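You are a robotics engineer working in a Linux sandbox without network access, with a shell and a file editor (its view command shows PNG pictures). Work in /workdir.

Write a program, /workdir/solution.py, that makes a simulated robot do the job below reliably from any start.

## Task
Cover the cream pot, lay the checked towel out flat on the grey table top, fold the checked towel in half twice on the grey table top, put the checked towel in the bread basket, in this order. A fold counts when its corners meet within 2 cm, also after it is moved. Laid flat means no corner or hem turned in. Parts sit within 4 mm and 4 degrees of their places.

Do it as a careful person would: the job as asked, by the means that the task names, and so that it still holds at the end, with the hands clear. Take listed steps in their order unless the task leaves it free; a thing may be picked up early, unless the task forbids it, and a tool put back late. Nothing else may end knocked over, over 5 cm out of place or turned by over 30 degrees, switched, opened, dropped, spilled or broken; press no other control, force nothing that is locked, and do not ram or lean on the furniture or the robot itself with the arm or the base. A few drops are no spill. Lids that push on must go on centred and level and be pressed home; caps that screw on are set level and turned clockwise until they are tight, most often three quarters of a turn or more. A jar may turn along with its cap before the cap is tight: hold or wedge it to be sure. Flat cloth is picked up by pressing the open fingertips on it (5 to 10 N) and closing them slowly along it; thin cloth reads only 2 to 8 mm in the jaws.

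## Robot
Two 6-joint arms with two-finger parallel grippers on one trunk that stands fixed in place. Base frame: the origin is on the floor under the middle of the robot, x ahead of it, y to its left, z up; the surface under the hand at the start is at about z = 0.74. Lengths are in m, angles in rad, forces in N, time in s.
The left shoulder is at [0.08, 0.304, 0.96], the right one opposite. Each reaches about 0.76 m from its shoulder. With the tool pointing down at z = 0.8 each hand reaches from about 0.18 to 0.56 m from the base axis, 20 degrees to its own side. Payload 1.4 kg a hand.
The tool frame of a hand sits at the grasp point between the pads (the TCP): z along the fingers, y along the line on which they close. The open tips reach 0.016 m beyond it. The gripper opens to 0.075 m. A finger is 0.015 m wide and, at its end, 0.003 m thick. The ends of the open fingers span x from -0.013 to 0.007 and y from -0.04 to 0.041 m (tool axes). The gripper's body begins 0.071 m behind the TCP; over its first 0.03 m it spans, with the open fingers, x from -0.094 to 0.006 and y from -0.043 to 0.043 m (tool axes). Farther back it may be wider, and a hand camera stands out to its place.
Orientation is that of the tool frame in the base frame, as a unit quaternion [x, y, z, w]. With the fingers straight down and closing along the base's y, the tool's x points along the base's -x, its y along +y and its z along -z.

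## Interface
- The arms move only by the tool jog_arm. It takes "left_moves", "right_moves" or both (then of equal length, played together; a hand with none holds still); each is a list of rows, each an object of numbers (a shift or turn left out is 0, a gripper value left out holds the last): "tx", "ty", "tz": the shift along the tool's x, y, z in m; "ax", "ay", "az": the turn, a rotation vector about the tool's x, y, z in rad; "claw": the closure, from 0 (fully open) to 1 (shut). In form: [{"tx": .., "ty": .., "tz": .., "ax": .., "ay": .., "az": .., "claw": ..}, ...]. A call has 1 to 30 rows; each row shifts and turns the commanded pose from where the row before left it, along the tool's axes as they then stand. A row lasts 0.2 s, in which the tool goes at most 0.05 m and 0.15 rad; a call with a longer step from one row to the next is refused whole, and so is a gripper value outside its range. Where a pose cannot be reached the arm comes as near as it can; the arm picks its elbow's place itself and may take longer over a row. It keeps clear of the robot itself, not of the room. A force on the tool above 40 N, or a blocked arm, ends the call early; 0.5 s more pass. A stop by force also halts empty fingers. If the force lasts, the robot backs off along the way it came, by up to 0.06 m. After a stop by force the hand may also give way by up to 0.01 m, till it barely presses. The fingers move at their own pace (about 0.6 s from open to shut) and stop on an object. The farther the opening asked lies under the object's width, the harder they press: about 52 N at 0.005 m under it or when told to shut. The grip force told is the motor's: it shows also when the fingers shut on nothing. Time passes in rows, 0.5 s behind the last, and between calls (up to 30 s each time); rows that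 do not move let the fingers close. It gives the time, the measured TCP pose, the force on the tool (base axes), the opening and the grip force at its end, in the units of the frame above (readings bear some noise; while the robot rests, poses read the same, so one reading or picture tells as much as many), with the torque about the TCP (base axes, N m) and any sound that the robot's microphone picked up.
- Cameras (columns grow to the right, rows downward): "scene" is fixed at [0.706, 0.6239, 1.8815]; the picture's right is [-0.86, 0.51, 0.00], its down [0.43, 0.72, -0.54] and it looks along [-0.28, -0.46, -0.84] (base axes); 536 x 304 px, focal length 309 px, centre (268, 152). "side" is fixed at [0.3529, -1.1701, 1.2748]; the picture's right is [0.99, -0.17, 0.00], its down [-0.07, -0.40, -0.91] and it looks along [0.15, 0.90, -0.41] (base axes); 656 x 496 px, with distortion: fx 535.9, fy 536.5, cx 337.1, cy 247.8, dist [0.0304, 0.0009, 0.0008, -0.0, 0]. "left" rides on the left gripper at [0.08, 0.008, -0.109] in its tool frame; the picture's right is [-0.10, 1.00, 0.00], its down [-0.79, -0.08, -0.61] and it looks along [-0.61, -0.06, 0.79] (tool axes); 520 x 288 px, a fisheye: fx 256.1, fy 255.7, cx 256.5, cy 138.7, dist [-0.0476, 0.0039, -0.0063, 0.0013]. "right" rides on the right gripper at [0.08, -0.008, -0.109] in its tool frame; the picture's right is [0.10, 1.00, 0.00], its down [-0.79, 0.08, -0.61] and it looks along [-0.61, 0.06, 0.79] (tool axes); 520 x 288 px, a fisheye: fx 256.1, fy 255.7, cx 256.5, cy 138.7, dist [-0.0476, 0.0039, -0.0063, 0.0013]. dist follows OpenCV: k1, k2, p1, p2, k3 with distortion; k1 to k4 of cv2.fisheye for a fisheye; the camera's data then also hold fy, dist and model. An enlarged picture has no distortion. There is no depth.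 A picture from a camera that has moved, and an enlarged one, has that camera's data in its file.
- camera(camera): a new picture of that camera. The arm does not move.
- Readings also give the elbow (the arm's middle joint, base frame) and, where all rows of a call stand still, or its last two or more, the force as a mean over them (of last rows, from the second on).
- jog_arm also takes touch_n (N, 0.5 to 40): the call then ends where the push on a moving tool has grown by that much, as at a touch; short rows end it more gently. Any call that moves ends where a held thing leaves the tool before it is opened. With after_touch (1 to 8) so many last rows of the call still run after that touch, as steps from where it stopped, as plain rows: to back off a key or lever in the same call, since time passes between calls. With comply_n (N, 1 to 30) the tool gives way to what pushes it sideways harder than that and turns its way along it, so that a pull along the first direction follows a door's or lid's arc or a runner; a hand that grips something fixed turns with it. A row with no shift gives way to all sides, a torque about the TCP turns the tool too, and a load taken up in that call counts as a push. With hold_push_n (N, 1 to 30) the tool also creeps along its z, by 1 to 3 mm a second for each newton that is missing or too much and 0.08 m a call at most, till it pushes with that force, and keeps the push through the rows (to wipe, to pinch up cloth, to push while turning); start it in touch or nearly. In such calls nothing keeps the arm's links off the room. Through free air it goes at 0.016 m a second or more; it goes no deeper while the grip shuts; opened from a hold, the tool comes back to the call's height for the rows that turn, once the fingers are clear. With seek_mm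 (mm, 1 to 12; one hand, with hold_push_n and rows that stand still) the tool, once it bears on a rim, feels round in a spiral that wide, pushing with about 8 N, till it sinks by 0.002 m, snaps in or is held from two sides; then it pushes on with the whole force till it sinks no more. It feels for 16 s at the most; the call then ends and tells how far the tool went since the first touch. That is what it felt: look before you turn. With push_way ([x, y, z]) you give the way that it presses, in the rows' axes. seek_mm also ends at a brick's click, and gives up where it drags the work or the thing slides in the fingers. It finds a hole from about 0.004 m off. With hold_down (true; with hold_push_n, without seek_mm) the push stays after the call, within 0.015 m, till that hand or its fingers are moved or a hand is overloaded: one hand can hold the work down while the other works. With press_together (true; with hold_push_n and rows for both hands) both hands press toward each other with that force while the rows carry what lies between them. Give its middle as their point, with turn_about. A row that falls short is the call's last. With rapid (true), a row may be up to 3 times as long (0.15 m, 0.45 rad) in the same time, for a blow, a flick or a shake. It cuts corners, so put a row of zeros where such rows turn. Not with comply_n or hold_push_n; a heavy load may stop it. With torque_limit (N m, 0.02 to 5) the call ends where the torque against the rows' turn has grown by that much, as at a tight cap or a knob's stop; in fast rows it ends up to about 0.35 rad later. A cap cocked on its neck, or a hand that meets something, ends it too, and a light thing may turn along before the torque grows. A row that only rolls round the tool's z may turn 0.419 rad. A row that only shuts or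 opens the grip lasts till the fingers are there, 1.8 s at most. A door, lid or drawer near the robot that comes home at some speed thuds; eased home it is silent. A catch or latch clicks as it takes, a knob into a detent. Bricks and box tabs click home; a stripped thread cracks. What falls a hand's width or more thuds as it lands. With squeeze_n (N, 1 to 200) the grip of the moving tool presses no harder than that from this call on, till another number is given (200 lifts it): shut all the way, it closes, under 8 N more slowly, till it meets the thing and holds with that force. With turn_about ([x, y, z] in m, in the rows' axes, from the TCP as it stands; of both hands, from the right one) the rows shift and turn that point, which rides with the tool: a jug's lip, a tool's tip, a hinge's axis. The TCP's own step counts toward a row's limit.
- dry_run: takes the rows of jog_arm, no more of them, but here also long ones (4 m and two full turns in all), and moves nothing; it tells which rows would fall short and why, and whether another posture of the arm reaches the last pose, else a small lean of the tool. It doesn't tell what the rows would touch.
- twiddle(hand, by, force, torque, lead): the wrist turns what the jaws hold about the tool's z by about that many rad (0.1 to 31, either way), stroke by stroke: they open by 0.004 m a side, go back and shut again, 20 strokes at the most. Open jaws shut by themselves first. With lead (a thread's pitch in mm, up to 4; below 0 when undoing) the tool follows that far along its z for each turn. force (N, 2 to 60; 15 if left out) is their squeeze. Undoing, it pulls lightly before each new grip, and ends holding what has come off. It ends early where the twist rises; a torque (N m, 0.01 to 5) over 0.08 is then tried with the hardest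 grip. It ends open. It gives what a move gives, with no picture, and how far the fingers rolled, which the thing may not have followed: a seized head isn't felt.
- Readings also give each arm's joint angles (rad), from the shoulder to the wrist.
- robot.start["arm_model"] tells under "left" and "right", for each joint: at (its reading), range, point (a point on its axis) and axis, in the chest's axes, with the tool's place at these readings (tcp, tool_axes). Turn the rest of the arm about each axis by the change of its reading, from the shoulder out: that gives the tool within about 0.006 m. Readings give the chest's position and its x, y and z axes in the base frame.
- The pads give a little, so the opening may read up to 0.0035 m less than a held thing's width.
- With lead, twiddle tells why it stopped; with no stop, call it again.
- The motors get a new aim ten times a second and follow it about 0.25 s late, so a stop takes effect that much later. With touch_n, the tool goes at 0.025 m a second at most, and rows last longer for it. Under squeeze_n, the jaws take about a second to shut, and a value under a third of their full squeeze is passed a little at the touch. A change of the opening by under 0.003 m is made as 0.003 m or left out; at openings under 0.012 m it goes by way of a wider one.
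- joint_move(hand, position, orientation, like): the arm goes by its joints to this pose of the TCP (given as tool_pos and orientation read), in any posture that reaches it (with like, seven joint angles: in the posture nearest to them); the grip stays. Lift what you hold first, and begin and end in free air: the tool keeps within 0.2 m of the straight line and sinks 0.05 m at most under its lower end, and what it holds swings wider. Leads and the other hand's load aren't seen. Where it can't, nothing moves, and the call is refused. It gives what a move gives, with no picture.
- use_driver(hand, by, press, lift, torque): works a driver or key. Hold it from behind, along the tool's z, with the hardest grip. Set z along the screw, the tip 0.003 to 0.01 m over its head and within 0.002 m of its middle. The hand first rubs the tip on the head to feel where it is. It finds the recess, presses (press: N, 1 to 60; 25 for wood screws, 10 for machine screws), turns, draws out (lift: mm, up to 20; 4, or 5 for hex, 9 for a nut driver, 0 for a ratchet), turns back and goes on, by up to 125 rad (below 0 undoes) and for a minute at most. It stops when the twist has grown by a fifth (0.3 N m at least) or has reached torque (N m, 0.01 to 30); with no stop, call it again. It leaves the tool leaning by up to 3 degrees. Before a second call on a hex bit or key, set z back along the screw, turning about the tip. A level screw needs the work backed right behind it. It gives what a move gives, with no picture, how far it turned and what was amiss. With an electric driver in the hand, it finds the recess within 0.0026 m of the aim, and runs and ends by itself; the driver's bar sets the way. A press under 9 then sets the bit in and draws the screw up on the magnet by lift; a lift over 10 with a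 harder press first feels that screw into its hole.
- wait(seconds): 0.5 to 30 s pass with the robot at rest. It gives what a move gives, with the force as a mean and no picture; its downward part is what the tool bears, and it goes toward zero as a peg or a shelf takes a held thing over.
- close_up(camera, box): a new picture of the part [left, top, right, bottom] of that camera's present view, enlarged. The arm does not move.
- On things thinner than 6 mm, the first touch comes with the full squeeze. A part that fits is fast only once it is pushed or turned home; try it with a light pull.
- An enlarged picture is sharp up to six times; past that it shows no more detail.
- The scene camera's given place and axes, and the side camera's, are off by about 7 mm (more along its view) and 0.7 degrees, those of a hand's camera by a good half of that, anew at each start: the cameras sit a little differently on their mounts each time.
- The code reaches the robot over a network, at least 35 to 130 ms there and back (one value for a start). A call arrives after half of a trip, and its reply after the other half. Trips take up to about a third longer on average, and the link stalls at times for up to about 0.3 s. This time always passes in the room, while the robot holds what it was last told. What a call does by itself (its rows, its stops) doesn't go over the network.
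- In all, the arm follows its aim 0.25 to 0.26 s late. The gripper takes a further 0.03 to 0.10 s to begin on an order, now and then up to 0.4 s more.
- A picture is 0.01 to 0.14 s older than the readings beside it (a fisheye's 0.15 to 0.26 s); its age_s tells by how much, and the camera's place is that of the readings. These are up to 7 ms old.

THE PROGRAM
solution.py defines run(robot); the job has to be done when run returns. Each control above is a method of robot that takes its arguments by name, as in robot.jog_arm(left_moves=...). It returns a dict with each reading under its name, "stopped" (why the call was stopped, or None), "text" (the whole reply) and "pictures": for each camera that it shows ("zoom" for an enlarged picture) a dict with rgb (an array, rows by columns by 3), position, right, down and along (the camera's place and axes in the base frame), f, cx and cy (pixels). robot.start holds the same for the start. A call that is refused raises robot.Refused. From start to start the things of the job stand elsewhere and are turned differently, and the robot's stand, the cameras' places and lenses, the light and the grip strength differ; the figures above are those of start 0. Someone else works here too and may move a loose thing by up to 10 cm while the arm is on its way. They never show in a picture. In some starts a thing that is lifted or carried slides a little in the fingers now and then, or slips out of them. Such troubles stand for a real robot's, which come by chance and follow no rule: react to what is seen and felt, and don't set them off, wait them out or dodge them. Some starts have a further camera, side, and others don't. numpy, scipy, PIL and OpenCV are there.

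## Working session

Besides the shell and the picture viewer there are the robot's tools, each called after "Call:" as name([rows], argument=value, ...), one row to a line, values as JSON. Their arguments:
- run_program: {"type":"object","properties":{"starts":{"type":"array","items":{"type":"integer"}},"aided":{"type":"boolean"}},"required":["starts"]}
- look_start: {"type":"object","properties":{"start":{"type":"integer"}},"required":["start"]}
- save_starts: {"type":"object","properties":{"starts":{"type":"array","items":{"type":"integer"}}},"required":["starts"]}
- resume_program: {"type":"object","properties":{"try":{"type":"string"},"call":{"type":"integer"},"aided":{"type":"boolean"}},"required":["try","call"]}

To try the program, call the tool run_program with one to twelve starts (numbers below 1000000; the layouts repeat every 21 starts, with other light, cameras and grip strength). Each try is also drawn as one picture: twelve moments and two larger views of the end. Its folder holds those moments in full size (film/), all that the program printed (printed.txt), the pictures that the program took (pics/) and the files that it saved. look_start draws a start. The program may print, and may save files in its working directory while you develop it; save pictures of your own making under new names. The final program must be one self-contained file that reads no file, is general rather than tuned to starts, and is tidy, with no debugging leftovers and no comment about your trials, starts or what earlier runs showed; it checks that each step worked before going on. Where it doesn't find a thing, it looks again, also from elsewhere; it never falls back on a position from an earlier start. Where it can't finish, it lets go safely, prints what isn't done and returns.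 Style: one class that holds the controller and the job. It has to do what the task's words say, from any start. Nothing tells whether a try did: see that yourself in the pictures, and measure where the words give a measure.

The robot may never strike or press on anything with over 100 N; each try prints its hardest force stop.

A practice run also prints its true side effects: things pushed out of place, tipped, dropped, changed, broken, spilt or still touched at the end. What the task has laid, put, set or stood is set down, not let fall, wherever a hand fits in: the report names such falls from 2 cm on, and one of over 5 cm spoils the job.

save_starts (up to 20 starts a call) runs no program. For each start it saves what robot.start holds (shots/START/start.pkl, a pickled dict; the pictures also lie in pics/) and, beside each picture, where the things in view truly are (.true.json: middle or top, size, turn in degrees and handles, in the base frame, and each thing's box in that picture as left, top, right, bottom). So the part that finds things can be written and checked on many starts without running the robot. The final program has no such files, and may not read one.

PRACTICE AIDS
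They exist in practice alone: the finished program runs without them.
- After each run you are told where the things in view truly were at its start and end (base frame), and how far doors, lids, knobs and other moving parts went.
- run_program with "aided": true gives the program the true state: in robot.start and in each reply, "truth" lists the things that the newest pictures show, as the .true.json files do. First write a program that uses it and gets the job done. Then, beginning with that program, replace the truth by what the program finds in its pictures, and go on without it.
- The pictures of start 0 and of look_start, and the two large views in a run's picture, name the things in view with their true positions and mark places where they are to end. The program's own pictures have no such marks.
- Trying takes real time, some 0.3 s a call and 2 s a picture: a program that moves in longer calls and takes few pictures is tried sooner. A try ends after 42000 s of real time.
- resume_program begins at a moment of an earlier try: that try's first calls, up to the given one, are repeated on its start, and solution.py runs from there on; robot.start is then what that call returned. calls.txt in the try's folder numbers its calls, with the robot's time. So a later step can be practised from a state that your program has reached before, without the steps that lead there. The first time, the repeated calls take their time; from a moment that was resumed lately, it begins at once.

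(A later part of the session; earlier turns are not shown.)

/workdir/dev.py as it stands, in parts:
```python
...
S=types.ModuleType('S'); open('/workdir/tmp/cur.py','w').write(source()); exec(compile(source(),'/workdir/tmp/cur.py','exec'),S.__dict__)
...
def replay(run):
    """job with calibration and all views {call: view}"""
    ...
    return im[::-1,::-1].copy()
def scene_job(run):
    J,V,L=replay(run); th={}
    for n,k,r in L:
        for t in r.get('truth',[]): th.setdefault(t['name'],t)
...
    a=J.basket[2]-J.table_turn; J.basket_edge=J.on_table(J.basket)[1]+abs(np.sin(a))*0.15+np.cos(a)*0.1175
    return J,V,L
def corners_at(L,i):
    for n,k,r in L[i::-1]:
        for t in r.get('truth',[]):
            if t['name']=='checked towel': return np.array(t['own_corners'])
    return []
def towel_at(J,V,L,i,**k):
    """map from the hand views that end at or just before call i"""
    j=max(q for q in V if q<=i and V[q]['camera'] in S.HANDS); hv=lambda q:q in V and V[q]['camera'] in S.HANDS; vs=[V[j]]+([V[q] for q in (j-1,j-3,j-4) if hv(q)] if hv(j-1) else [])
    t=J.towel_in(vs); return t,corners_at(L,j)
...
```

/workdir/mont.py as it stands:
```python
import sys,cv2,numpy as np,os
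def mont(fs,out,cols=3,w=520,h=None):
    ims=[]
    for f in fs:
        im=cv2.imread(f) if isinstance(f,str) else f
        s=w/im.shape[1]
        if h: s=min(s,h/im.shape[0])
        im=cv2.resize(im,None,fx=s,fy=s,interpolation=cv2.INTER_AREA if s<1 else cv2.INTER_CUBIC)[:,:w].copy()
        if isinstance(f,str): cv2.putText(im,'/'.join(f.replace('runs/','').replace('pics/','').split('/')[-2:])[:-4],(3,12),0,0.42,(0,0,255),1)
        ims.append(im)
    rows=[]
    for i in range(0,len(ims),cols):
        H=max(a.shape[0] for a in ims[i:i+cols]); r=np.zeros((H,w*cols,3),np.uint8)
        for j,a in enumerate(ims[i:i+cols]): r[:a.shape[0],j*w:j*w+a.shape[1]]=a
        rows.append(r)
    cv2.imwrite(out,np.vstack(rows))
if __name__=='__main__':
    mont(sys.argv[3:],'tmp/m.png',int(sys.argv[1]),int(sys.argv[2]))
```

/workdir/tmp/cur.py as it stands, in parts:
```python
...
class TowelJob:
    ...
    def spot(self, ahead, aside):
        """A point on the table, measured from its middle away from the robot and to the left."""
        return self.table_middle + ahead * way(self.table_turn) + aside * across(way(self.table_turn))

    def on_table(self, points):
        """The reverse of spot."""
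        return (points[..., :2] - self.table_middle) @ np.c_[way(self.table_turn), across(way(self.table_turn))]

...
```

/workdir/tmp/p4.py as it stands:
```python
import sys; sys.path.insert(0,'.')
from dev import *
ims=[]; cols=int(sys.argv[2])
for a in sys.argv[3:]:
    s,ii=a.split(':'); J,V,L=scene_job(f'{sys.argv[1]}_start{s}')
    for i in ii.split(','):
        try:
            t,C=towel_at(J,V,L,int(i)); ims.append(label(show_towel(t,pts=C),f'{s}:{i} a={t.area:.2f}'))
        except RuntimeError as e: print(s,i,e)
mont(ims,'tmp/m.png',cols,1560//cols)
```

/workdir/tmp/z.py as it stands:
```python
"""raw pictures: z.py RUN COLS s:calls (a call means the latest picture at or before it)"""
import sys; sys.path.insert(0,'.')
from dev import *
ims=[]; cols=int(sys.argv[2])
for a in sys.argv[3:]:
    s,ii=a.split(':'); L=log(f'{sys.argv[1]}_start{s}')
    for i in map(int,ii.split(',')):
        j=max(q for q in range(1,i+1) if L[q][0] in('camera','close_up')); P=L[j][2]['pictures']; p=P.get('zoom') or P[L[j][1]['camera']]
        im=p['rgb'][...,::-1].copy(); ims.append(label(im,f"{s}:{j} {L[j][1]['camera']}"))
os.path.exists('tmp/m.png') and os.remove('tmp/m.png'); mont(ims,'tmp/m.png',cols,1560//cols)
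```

```bash
cd /workdir && python3 - <<'E'
import re
s=open('dev.py').read()
a=s.index('def scene_job'); b=s.index('def corners_at')
s=s[:a]+'''def scene_job(run):
    J,V,L=replay(run); th={}
    for n,k,r in L:
        for t in r.get('truth',[]): th.setdefault(t['name'],t)
    T=th['grey table top']; J.table_middle=np.array(T['top'][:2]); J.table_turn=np.radians(T['yaw']+90); J.note=lambda *a:None
    J.pot=np.r_[J.spot(.05,.305),.803,0,0]; J.lid=J.pot.copy(); J.board_edge=.003
    B=th['basket']; J.basket=np.r_[B['top'][:2],np.radians(B['yaw']+90)]; J.centre=np.clip(J.on_table(np.array([.4,0]))[1],0.26,0.345)
    a=J.basket[2]-J.table_turn; J.basket_edge=J.on_table(J.basket)[1]+abs(np.sin(a))*0.15+np.cos(a)*0.1175
    return J,V,L
'''+s[b:]
s=s.replace('''vs=[V[j]]+([V[j-1]] if j-1 in V and V[j-1]['camera'] in S.HANDS else [])''','''hv=lambda q:q in V and V[q]['camera'] in S.HANDS; vs=[V[j]]+([V[q] for q in (j-1,j-3,j-4) if hv(q)] if hv(j-1) else [])''')
open('dev.py','w').write(s)
E
OMP_NUM_THREADS=1 python3 tmp/p4.py 016 4 42:126,175 43:125,161 44:124,161,198,236,269 46:124,161,197,233,268 48:125,180,218,250 49:124,157
```

```text
(no output)
```

View /workdir/tmp/m.png

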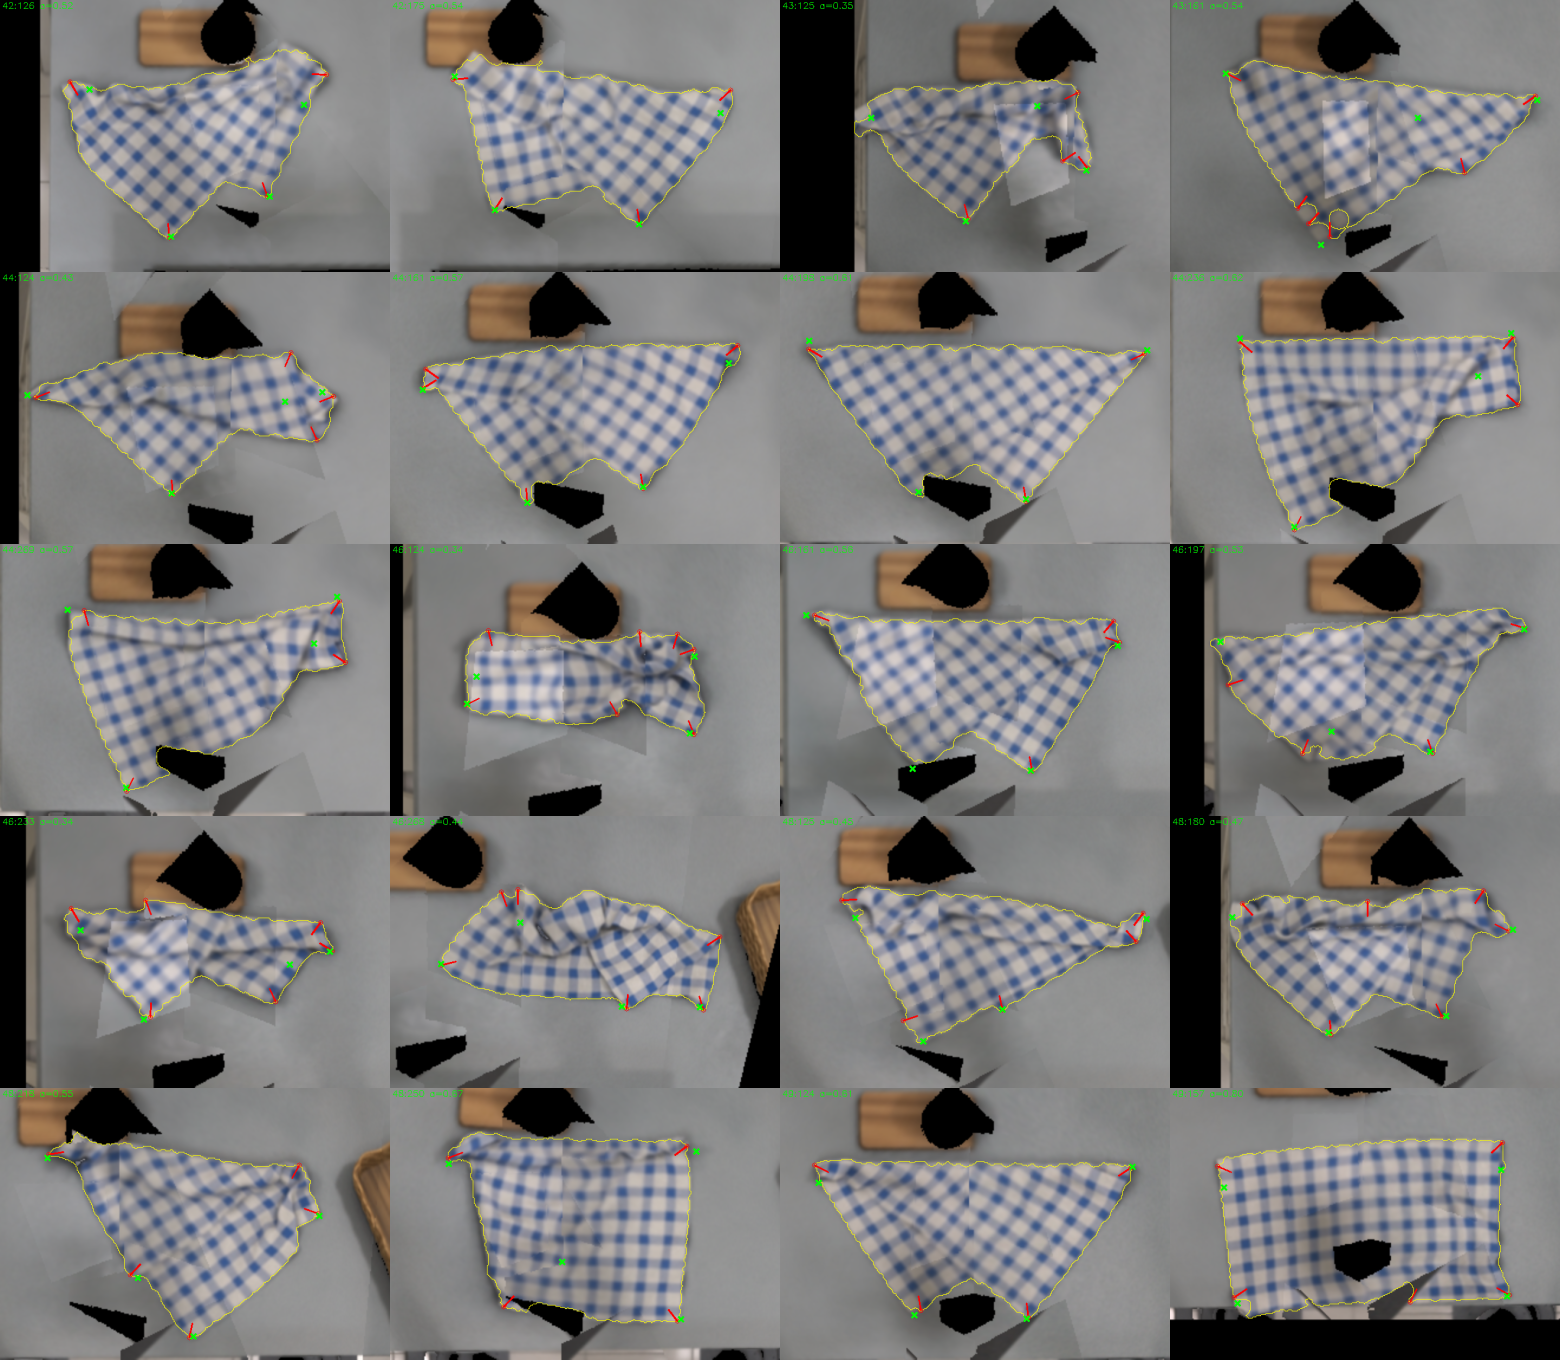

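```bash
cd /workdir && OMP_NUM_THREADS=1 python3 tmp/p4.py 016 4 49:188,221,254,286 51:160,192,224,256,288 54:205,237,292 55:219,250,289,320 58:193,225,257 43:202
```

```text
(no output)
```

View /workdir/tmp/m.png

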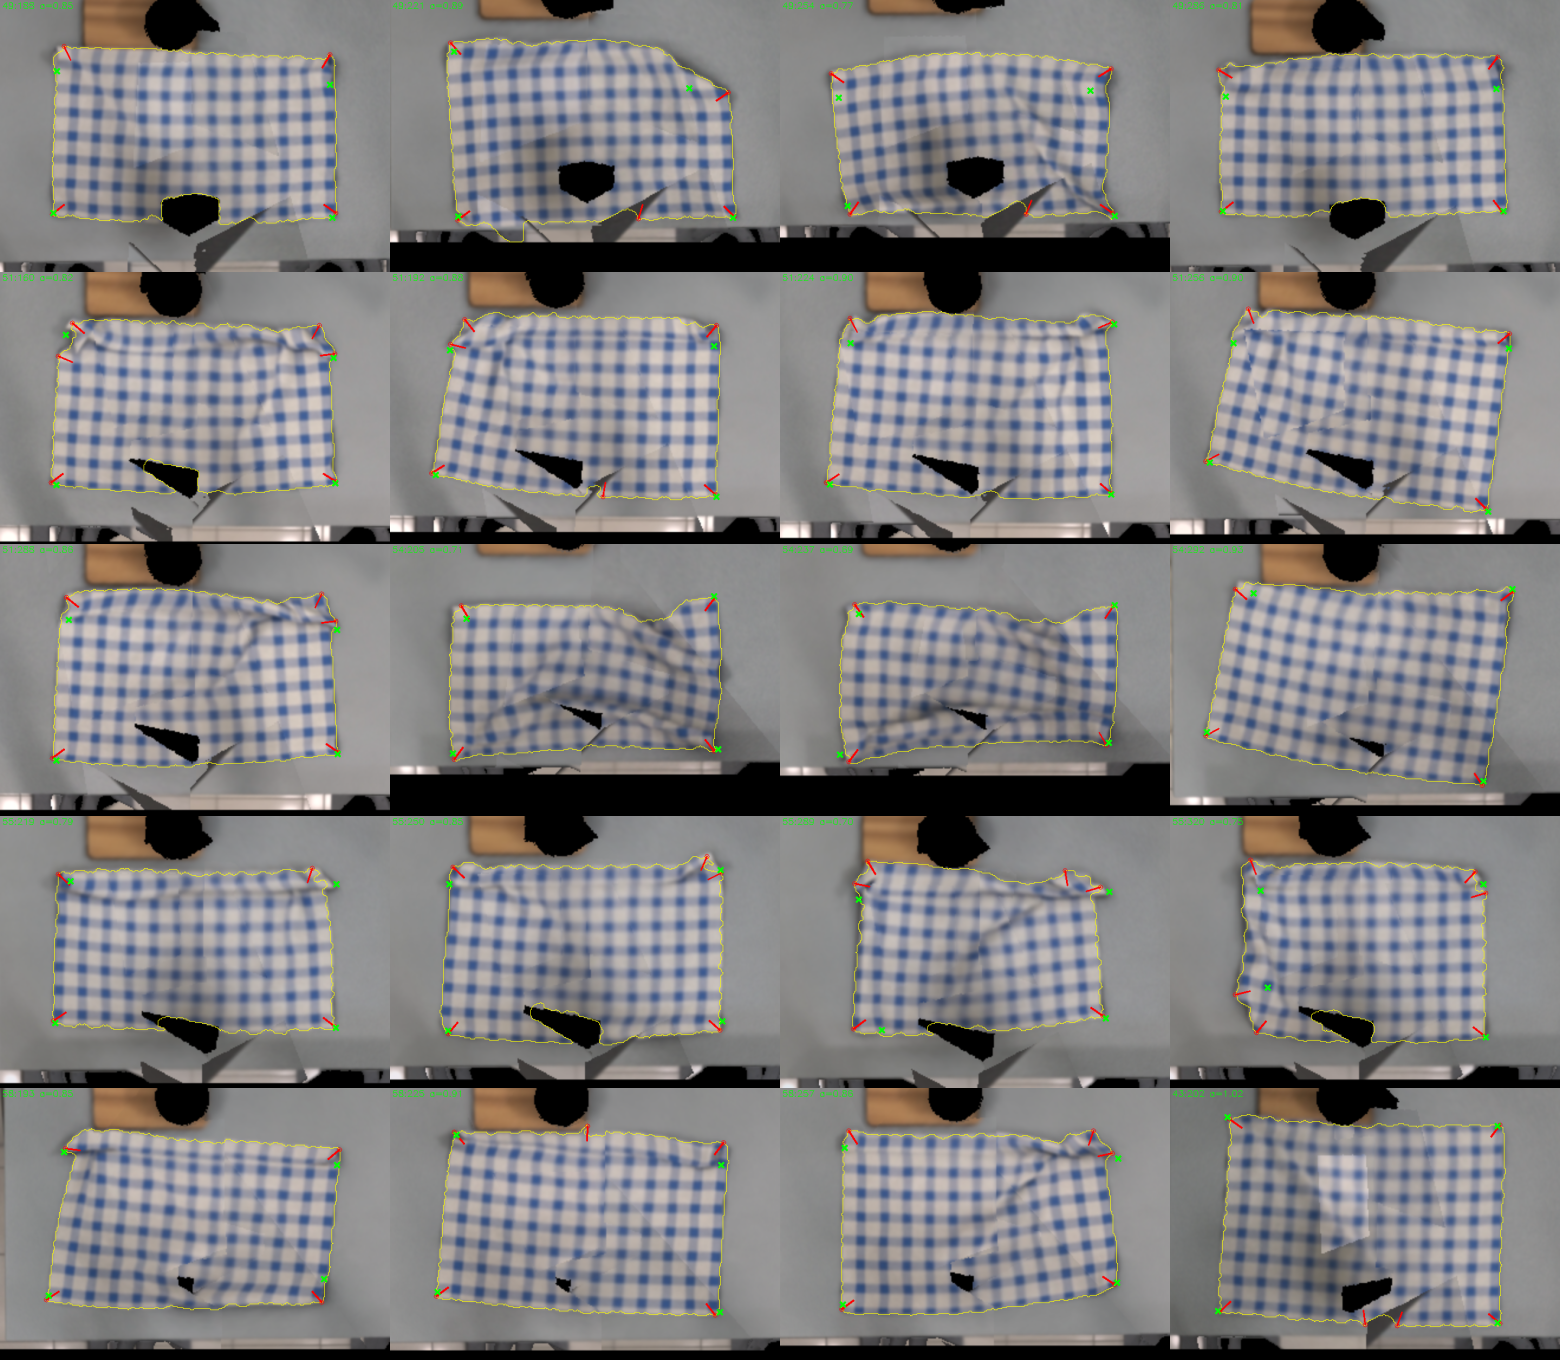

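```bash
cd /workdir && sed -n '/FLAT/,$p' runs/016_start43/out.txt | cut -c1-200; OMP_NUM_THREADS=1 python3 tmp/z.py 016 4 43:$(sed -n '/FLAT/,$p' runs/016_start43/out.txt | grep ' towel ' | sed -E 's/^\[([0-9]+).*/\1/' | uniq | tr '\n' ',' | sed 's/,$//'); head -30 runs/016_start47/out.txt | cut -c1-200
```

```text
[202 323s 1517r] FLAT
[207 332s 1556r] pinched {'left': 0.0029, 'right': 0.0026}
[207 332s 1556r] shot2 ridge
[208 332s 1558r]  towel [[0.269, -0.175, 0.741], [0.302, 0.296, 0.741], [0.564, 0.291, 0.743], [0.563, -0.185, 0.742]] 0.85 0.773
[209 334s 1568r] shot2 lifted
[210 334s 1570r]  towel [[0.425, -0.18, 0.755], [0.409, 0.285, 0.778], [0.429, 0.293, 0.775], [0.427, -0.178, 0.756]] 0.13 0.924
[211 337s 1584r] shot2 hangs
[212 337s 1585r]  towel [[0.541, -0.226, 0.767], [0.516, 0.237, 0.794], [0.549, 0.247, 0.791], [0.553, -0.223, 0.77]] 0.12 0.939
[213 341s 1613r] shot2 down
[214 341s 1615r]  towel [[0.472, -0.225, 0.741], [0.446, 0.25, 0.742], [0.452, 0.251, 0.744], [0.476, -0.223, 0.744]] 0.48 0.779
[215 342s 1622r] setting left right
[215 342s 1622r] left [0.318 0.228 0.761]
[215 342s 1622r] right [ 0.315 -0.227  0.761]
[223 349s 1643r] shot
[224 349s 1644r]  towel [[0.465, -0.225, 0.741], [0.446, 0.249, 0.744], [0.452, 0.25, 0.745], [0.469, -0.224, 0.744]] 0.49 0.765
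[224 349s 1644r]  towel [[0.465, -0.225, 0.741], [0.446, 0.249, 0.744], [0.452, 0.25, 0.745], [0.469, -0.224, 0.744]] 0.49 0.765
[224 349s 1644r] GAP 1 [[-4.0, -1.0, -3.0], [-6.0, -1.0, -1.0]]
[231 364s 1693r] pinched {'right': 0.0032}
[231 364s 1693r] shot2 ridge
[232 364s 1695r]  towel [[0.463, -0.191, 0.741], [0.448, 0.217, 0.745], [0.456, 0.212, 0.746], [0.467, -0.189, 0.744]] 0.42 0.783
[233 366s 1709r] shot2 lifted
[234 366s 1711r]  towel [[0.473, -0.032, 0.793], [0.462, 0.001, 0.768], [0.461, 0.051, 0.79], [0.46, -0.044, 0.791]] 0.07 1.019
[235 369s 1730r] shot2 hangs
[236 369s 1732r]  towel [[0.465, 0.109, 0.799], [0.48, 0.139, 0.78], [0.51, 0.152, 0.809], [0.452, 0.114, 0.792]] 0.08 1.024
[237 375s 1768r] shot2 down
[238 375s 1770r]  towel [[0.48, 0.045, 0.741], [0.457, 0.076, 0.745], [0.484, 0.058, 0.744], [0.415, -0.03, 0.745]] 0.25 0.796
[239 376s 1779r] setting right
[239 376s 1779r] right [ 0.396 -0.149  0.762]
[247 385s 1809r] shot
[248 385s 1811r]  towel [[0.481, 0.045, 0.741], [0.457, 0.077, 0.744], [0.485, 0.058, 0.744], [0.415, -0.029, 0.745]] 0.27 0.763
[248 385s 1811r]  towel [[0.481, 0.045, 0.741], [0.457, 0.077, 0.744], [0.485, 0.058, 0.744], [0.415, -0.029, 0.745]] 0.27 0.763
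[248 385s 1811r] GAP 2 [[66.0, 74.0, -4.0], [-28.0, 19.0, 0.0], [24.0, -32.0, -3.0], [70.0, 87.0, -1.0]]
[255 400s 1857r] pinched {'right': 0.0042}
[256 403s 1876r] shot2 lifted
[257 403s 1878r]  towel [[0.462, 0.049, 1.082], [0.463, 0.053, 1.084], [0.47, 0.055, 1.095], [0.514, 0.049, 0.809]] 0.1 1.101
[258 408s 1909r] shot2 hangs
[259 408s 1911r]  towel [[0.34, -0.406, 1.083], [0.347, -0.407, 1.077], [0.343, -0.419, 1.09], [0.35, -0.454, 0.834]] 0.1 1.105
[260 414s 1950r] shot2 down
[261 414s 1952r]  towel [[0.544, -0.61, 0.782], [0.551, -0.611, 0.776], [0.548, -0.623, 0.79], [0.421, -0.367, 0.769]] 0.19 0.816
[262 415s 1958r] setting right
[262 415s 1958r] right [ 0.523 -0.607  0.767]
[266 420s 1976r]  towel [[0.539, -0.613, 0.751], [0.543, -0.618, 0.75], [0.537, -0.636, 0.755], [0.421, -0.367, 0.769]] 0.2 0.816
[266 420s 1976r] GAP 3 [[118.0, -246.0, -18.0], [6.0, 18.0, -5.0], [-4.0, 5.0, 1.0], [116.0, -269.0, -14.0]]
[266 420s 1976r] end
[0 0s 0r] layout 5 4 (-1, -1)
[24 20s 78r] calibrated 2609
[25 20s 95r] blue [0.618 0.082] [0.606 0.198] [0.447 0.208 0.958]
[25 20s 108r] table [ 0.574 -0.215 -0.002] 0.23
[25 20s 108r]   ERR [-11.     10.     -0.096]
[25 20s 118r] basket [ 0.435 -0.506  0.018] True
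[25 20s 118r]   ERR [-6.    13.084  0.031]
[25 20s 122r] board [ 0.628  0.066 -0.031] 0.003797729546606065 True
[32 47s 163r] blue [0.638 0.084] [0.6   0.204] [1. 1. 1.]
[32 47s 163r] inspected [0.631 0.088 0.805 0.    0.   ] [0.603 0.206 0.758 0.02  0.004] 1.0 0.99
[32 47s 163r]   TRUE [0.635, 0.08, 0.775] [0.607, 0.198, 0.767] 0
[37 53s 174r] lid near [ 0.593  0.21   0.759  0.006 -0.004] 0.55 0.65
[37 53s 174r] TROUBLE lid the lid is not where it was
[45 63s 197r] blue [0.636 0.082] [0.598 0.208] [1. 1. 1.]
[45 63s 198r] inspected [0.63  0.088 0.805 0.    0.   ] [ 0.57   0.208  0.791 -0.286 -0.226] 1.0 0.0
[45 63s 198r]   TRUE [0.635, 0.08, 0.775] [0.607, 0.198, 0.767] 0
[52 72s 216r] blue [0.646 0.082] [0.614 0.206] [0.668 0.376 0.725]
[58 81s 236r] blue [0.636 0.082] [0.61  0.204] [1. 1. 1.]
[58 81s 237r] inspected [0.631 0.088 0.804 0.    0.   ] [0.603 0.206 0.758 0.021 0.   ] 1.0 0.99
[58 81s 237r]   TRUE [0.635, 0.08, 0.775] [0.607, 0.198, 0.767] 0
[63 87s 248r] lid near [ 0.587  0.211  0.761  0.009 -0.005] 0.51 0.65
[63 87s 248r] TROUBLE lid the lid is not where it was
[71 97s 270r] blue [0.636 0.08 ] [0.598 0.206] [1. 1. 1.]
[71 97s 271r] inspected [0.63  0.087 0.805 0.    0.   ] [ 0.568  0.206  0.794 -0.252 -0.182] 1.0 0.0
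[71 97s 271r]   TRUE [0.635, 0.08, 0.775] [0.607, 0.198, 0.767] 0
[78 106s 293r] blue [0.646 0.078] [0.616 0.206] [0.515 0.267 0.84 ]
[84 116s 314r] blue [0.632 0.084] [0.598 0.21 ] [1. 1. 1.]
[84 116s 315r] inspected [0.631 0.088 0.804 0.    0.   ] [0.602 0.206 0.758 0.023 0.003] 1.0 1.0
[84 116s 315r]   TRUE [0.635, 0.08, 0.775] [0.607, 0.198, 0.767] 0
[89 121s 328r] lid near [ 0.587  0.211  0.761  0.01  -0.007] 0.48 0.65
```

View /workdir/tmp/m.png

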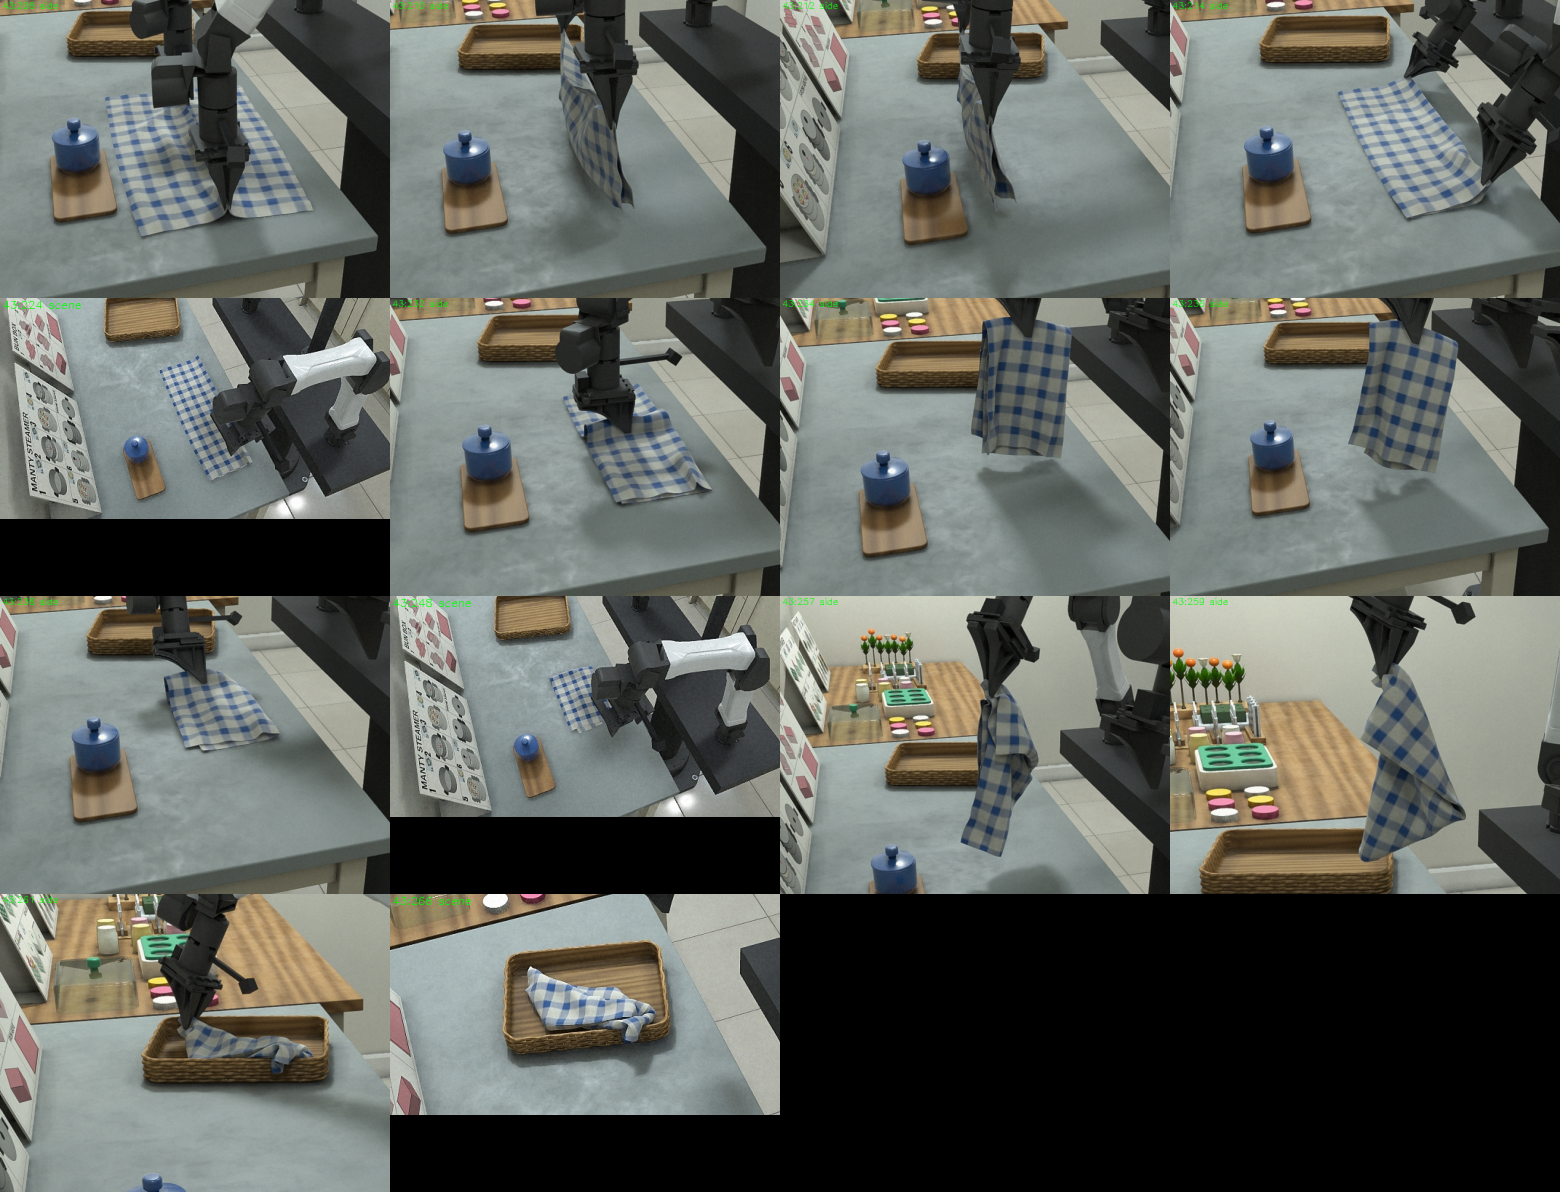

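```bash
cd /workdir && OMP_NUM_THREADS=1 python3 tmp/z.py 016 4 49:119,120,122,123 47:37,40,42,44 55:49 57:178,177; grep -E "^\[(19[4-9]|20[0-9]) " runs/016_start42/out.txt | cut -c1-250;  grep -E "^\[(18[0-9]|19[0-9]) " runs/016_start57/out.txt | cut -c1-250; sed -n 9,22p runs/016_start55/out.txt | cut -c1-200
```

```text
[194 336s 1619r] !! stopped: stopped in row 6 (left hand): the force on the tool changed by as much as was asked; the commanded pose now lies on the row's line, as far along as th
[194 336s 1619r] stretched 0.434 1.2
[194 336s 1619r] LAY apart 0.434 away 0 fling 1 trailing 0.60 far False
[195 338s 1638r] hanging
[196 338s 1640r]  towel [[0.43, -0.003, 1.088], [0.42, 0.449, 1.116], [0.429, 0.476, 0.88], [0.454, 0.029, 0.842]] 0.16 1.131
[198 345s 1678r] setting left right
[198 345s 1678r] left [0.184 0.447 0.771]
[198 345s 1678r] right [0.182 0.013 0.769]
[200 347s 1688r] !! left hand out of reach, approached as far as the arm can: row 1 (row 1: the arm would meet the robot's body; short by 0.019 m and 0.07 rad)
[200 347s 1688r] TROUBLE a move fell short (out of reach)
[201 347s 1689r]  towel [[0.164, 0.004, 0.741], [0.149, 0.455, 0.742], [0.344, 0.487, 0.75], [0.413, 0.053, 0.741]] 0.67 0.773
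[205 355s 1701r] !! right hand out of reach, approached as far as the arm can: row 1 (row 1: the arm would meet the robot's body; short by 0.015 m and 0.07 rad)
[205 355s 1701r] RECOVER a move fell short (out of reach)
[207 356s 1704r] !! stopped: stopped in row 2 (right hand): the arm was blocked (arm near the robot's body); the commanded pose is now the measured one right hand out of reach, approached as far as the arm can: row 1 (row 1: the arm would meet the ro
[207 356s 1704r] end
[182 312s 1501r] corner left [0.198 0.022] 0.87
[183 314s 1503r] !! left hand out of reach, approached as far as the arm can: row 3 (row 3: the arm would meet the robot's body; short by 0.031 m and 0.0 rad)
[183 314s 1503r] TROUBLE a move fell short (out of reach)
[184 314s 1504r]  towel [[0.418, -0.076, 0.756], [0.357, 0.323, 0.741], [0.4, 0.381, 0.745], [0.206, 0.03, 0.745]] 0.54 0.786
[193 328s 1535r] laid
[194 328s 1536r]  towel [[0.418, -0.076, 0.756], [0.357, 0.323, 0.741], [0.4, 0.381, 0.745], [0.206, 0.03, 0.745]] 0.54 0.786
[194 328s 1536r] flat? 0.571 [0.287 0.431] [0.012 0.013 0.142 0.052] [-0.299 -0.037  0.14  -0.122]
[194 328s 1536r] ROUND 3 0.57 [] [np.float64(0.74), np.float64(-0.02), np.float64(0.43), np.float64(-0.25)]
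[197 336s 1551r] corner left [0.2   0.024] 0.88
[198 342s 1561r] !! left hand out of reach, approached as far as the arm can: row 28 (row 28: the arm would meet the robot's body; short by 0.038 m and 0.0 rad)
[198 342s 1561r] TROUBLE a move fell short (out of reach)
[199 342s 1563r]  towel [[0.418, -0.076, 0.756], [0.357, 0.323, 0.741], [0.4, 0.381, 0.745], [0.206, 0.03, 0.745]] 0.54 0.786
[32 45s 144r] blue [0.586 0.128] [0.584 0.264] [1. 1. 1.]
[32 45s 147r] inspected [0.582 0.135 0.806 0.    0.   ] [0.576 0.265 0.759 0.019 0.002] 1.0 1.0
[32 45s 147r]   TRUE [0.585, 0.13, 0.775] [0.579, 0.261, 0.767] 0
[37 51s 158r] lid near [ 0.575  0.267  0.757  0.002 -0.027] 1.0 0.5
[42 57s 169r] lid grip 0.0203 [ 0.003 -0.     0.001]
[45 60s 179r] lid held [ 0.609  0.23   0.848 -0.002 -0.002] 1.0 [ 0.001  0.    -0.001]
[45 60s 179r]   TRUE [0.585, 0.13, 0.775] [0.613, 0.227, 0.858] 2
[49 64s 191r] pot near [0.583 0.132 0.806 0.    0.   ] 0.14 [ 1.168 -3.34   0.008]
[49 64s 191r] TROUBLE lid the pot is not where it was
[58 76s 219r] blue [0.592 0.126] [0.584 0.256] [1. 1. 1.]
[58 76s 220r] inspected [0.582 0.134 0.806 0.    0.   ] [0.576 0.259 0.759 0.013 0.006] 1.0 0.99
[58 76s 220r]   TRUE [0.585, 0.13, 0.775] [0.579, 0.256, 0.767] 0
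[63 82s 230r] lid near [ 0.575  0.262  0.757 -0.002 -0.021] 1.0 0.5
[66 85s 238r] lid grip 0.0207 [ 0.002 -0.    -0.   ]
```

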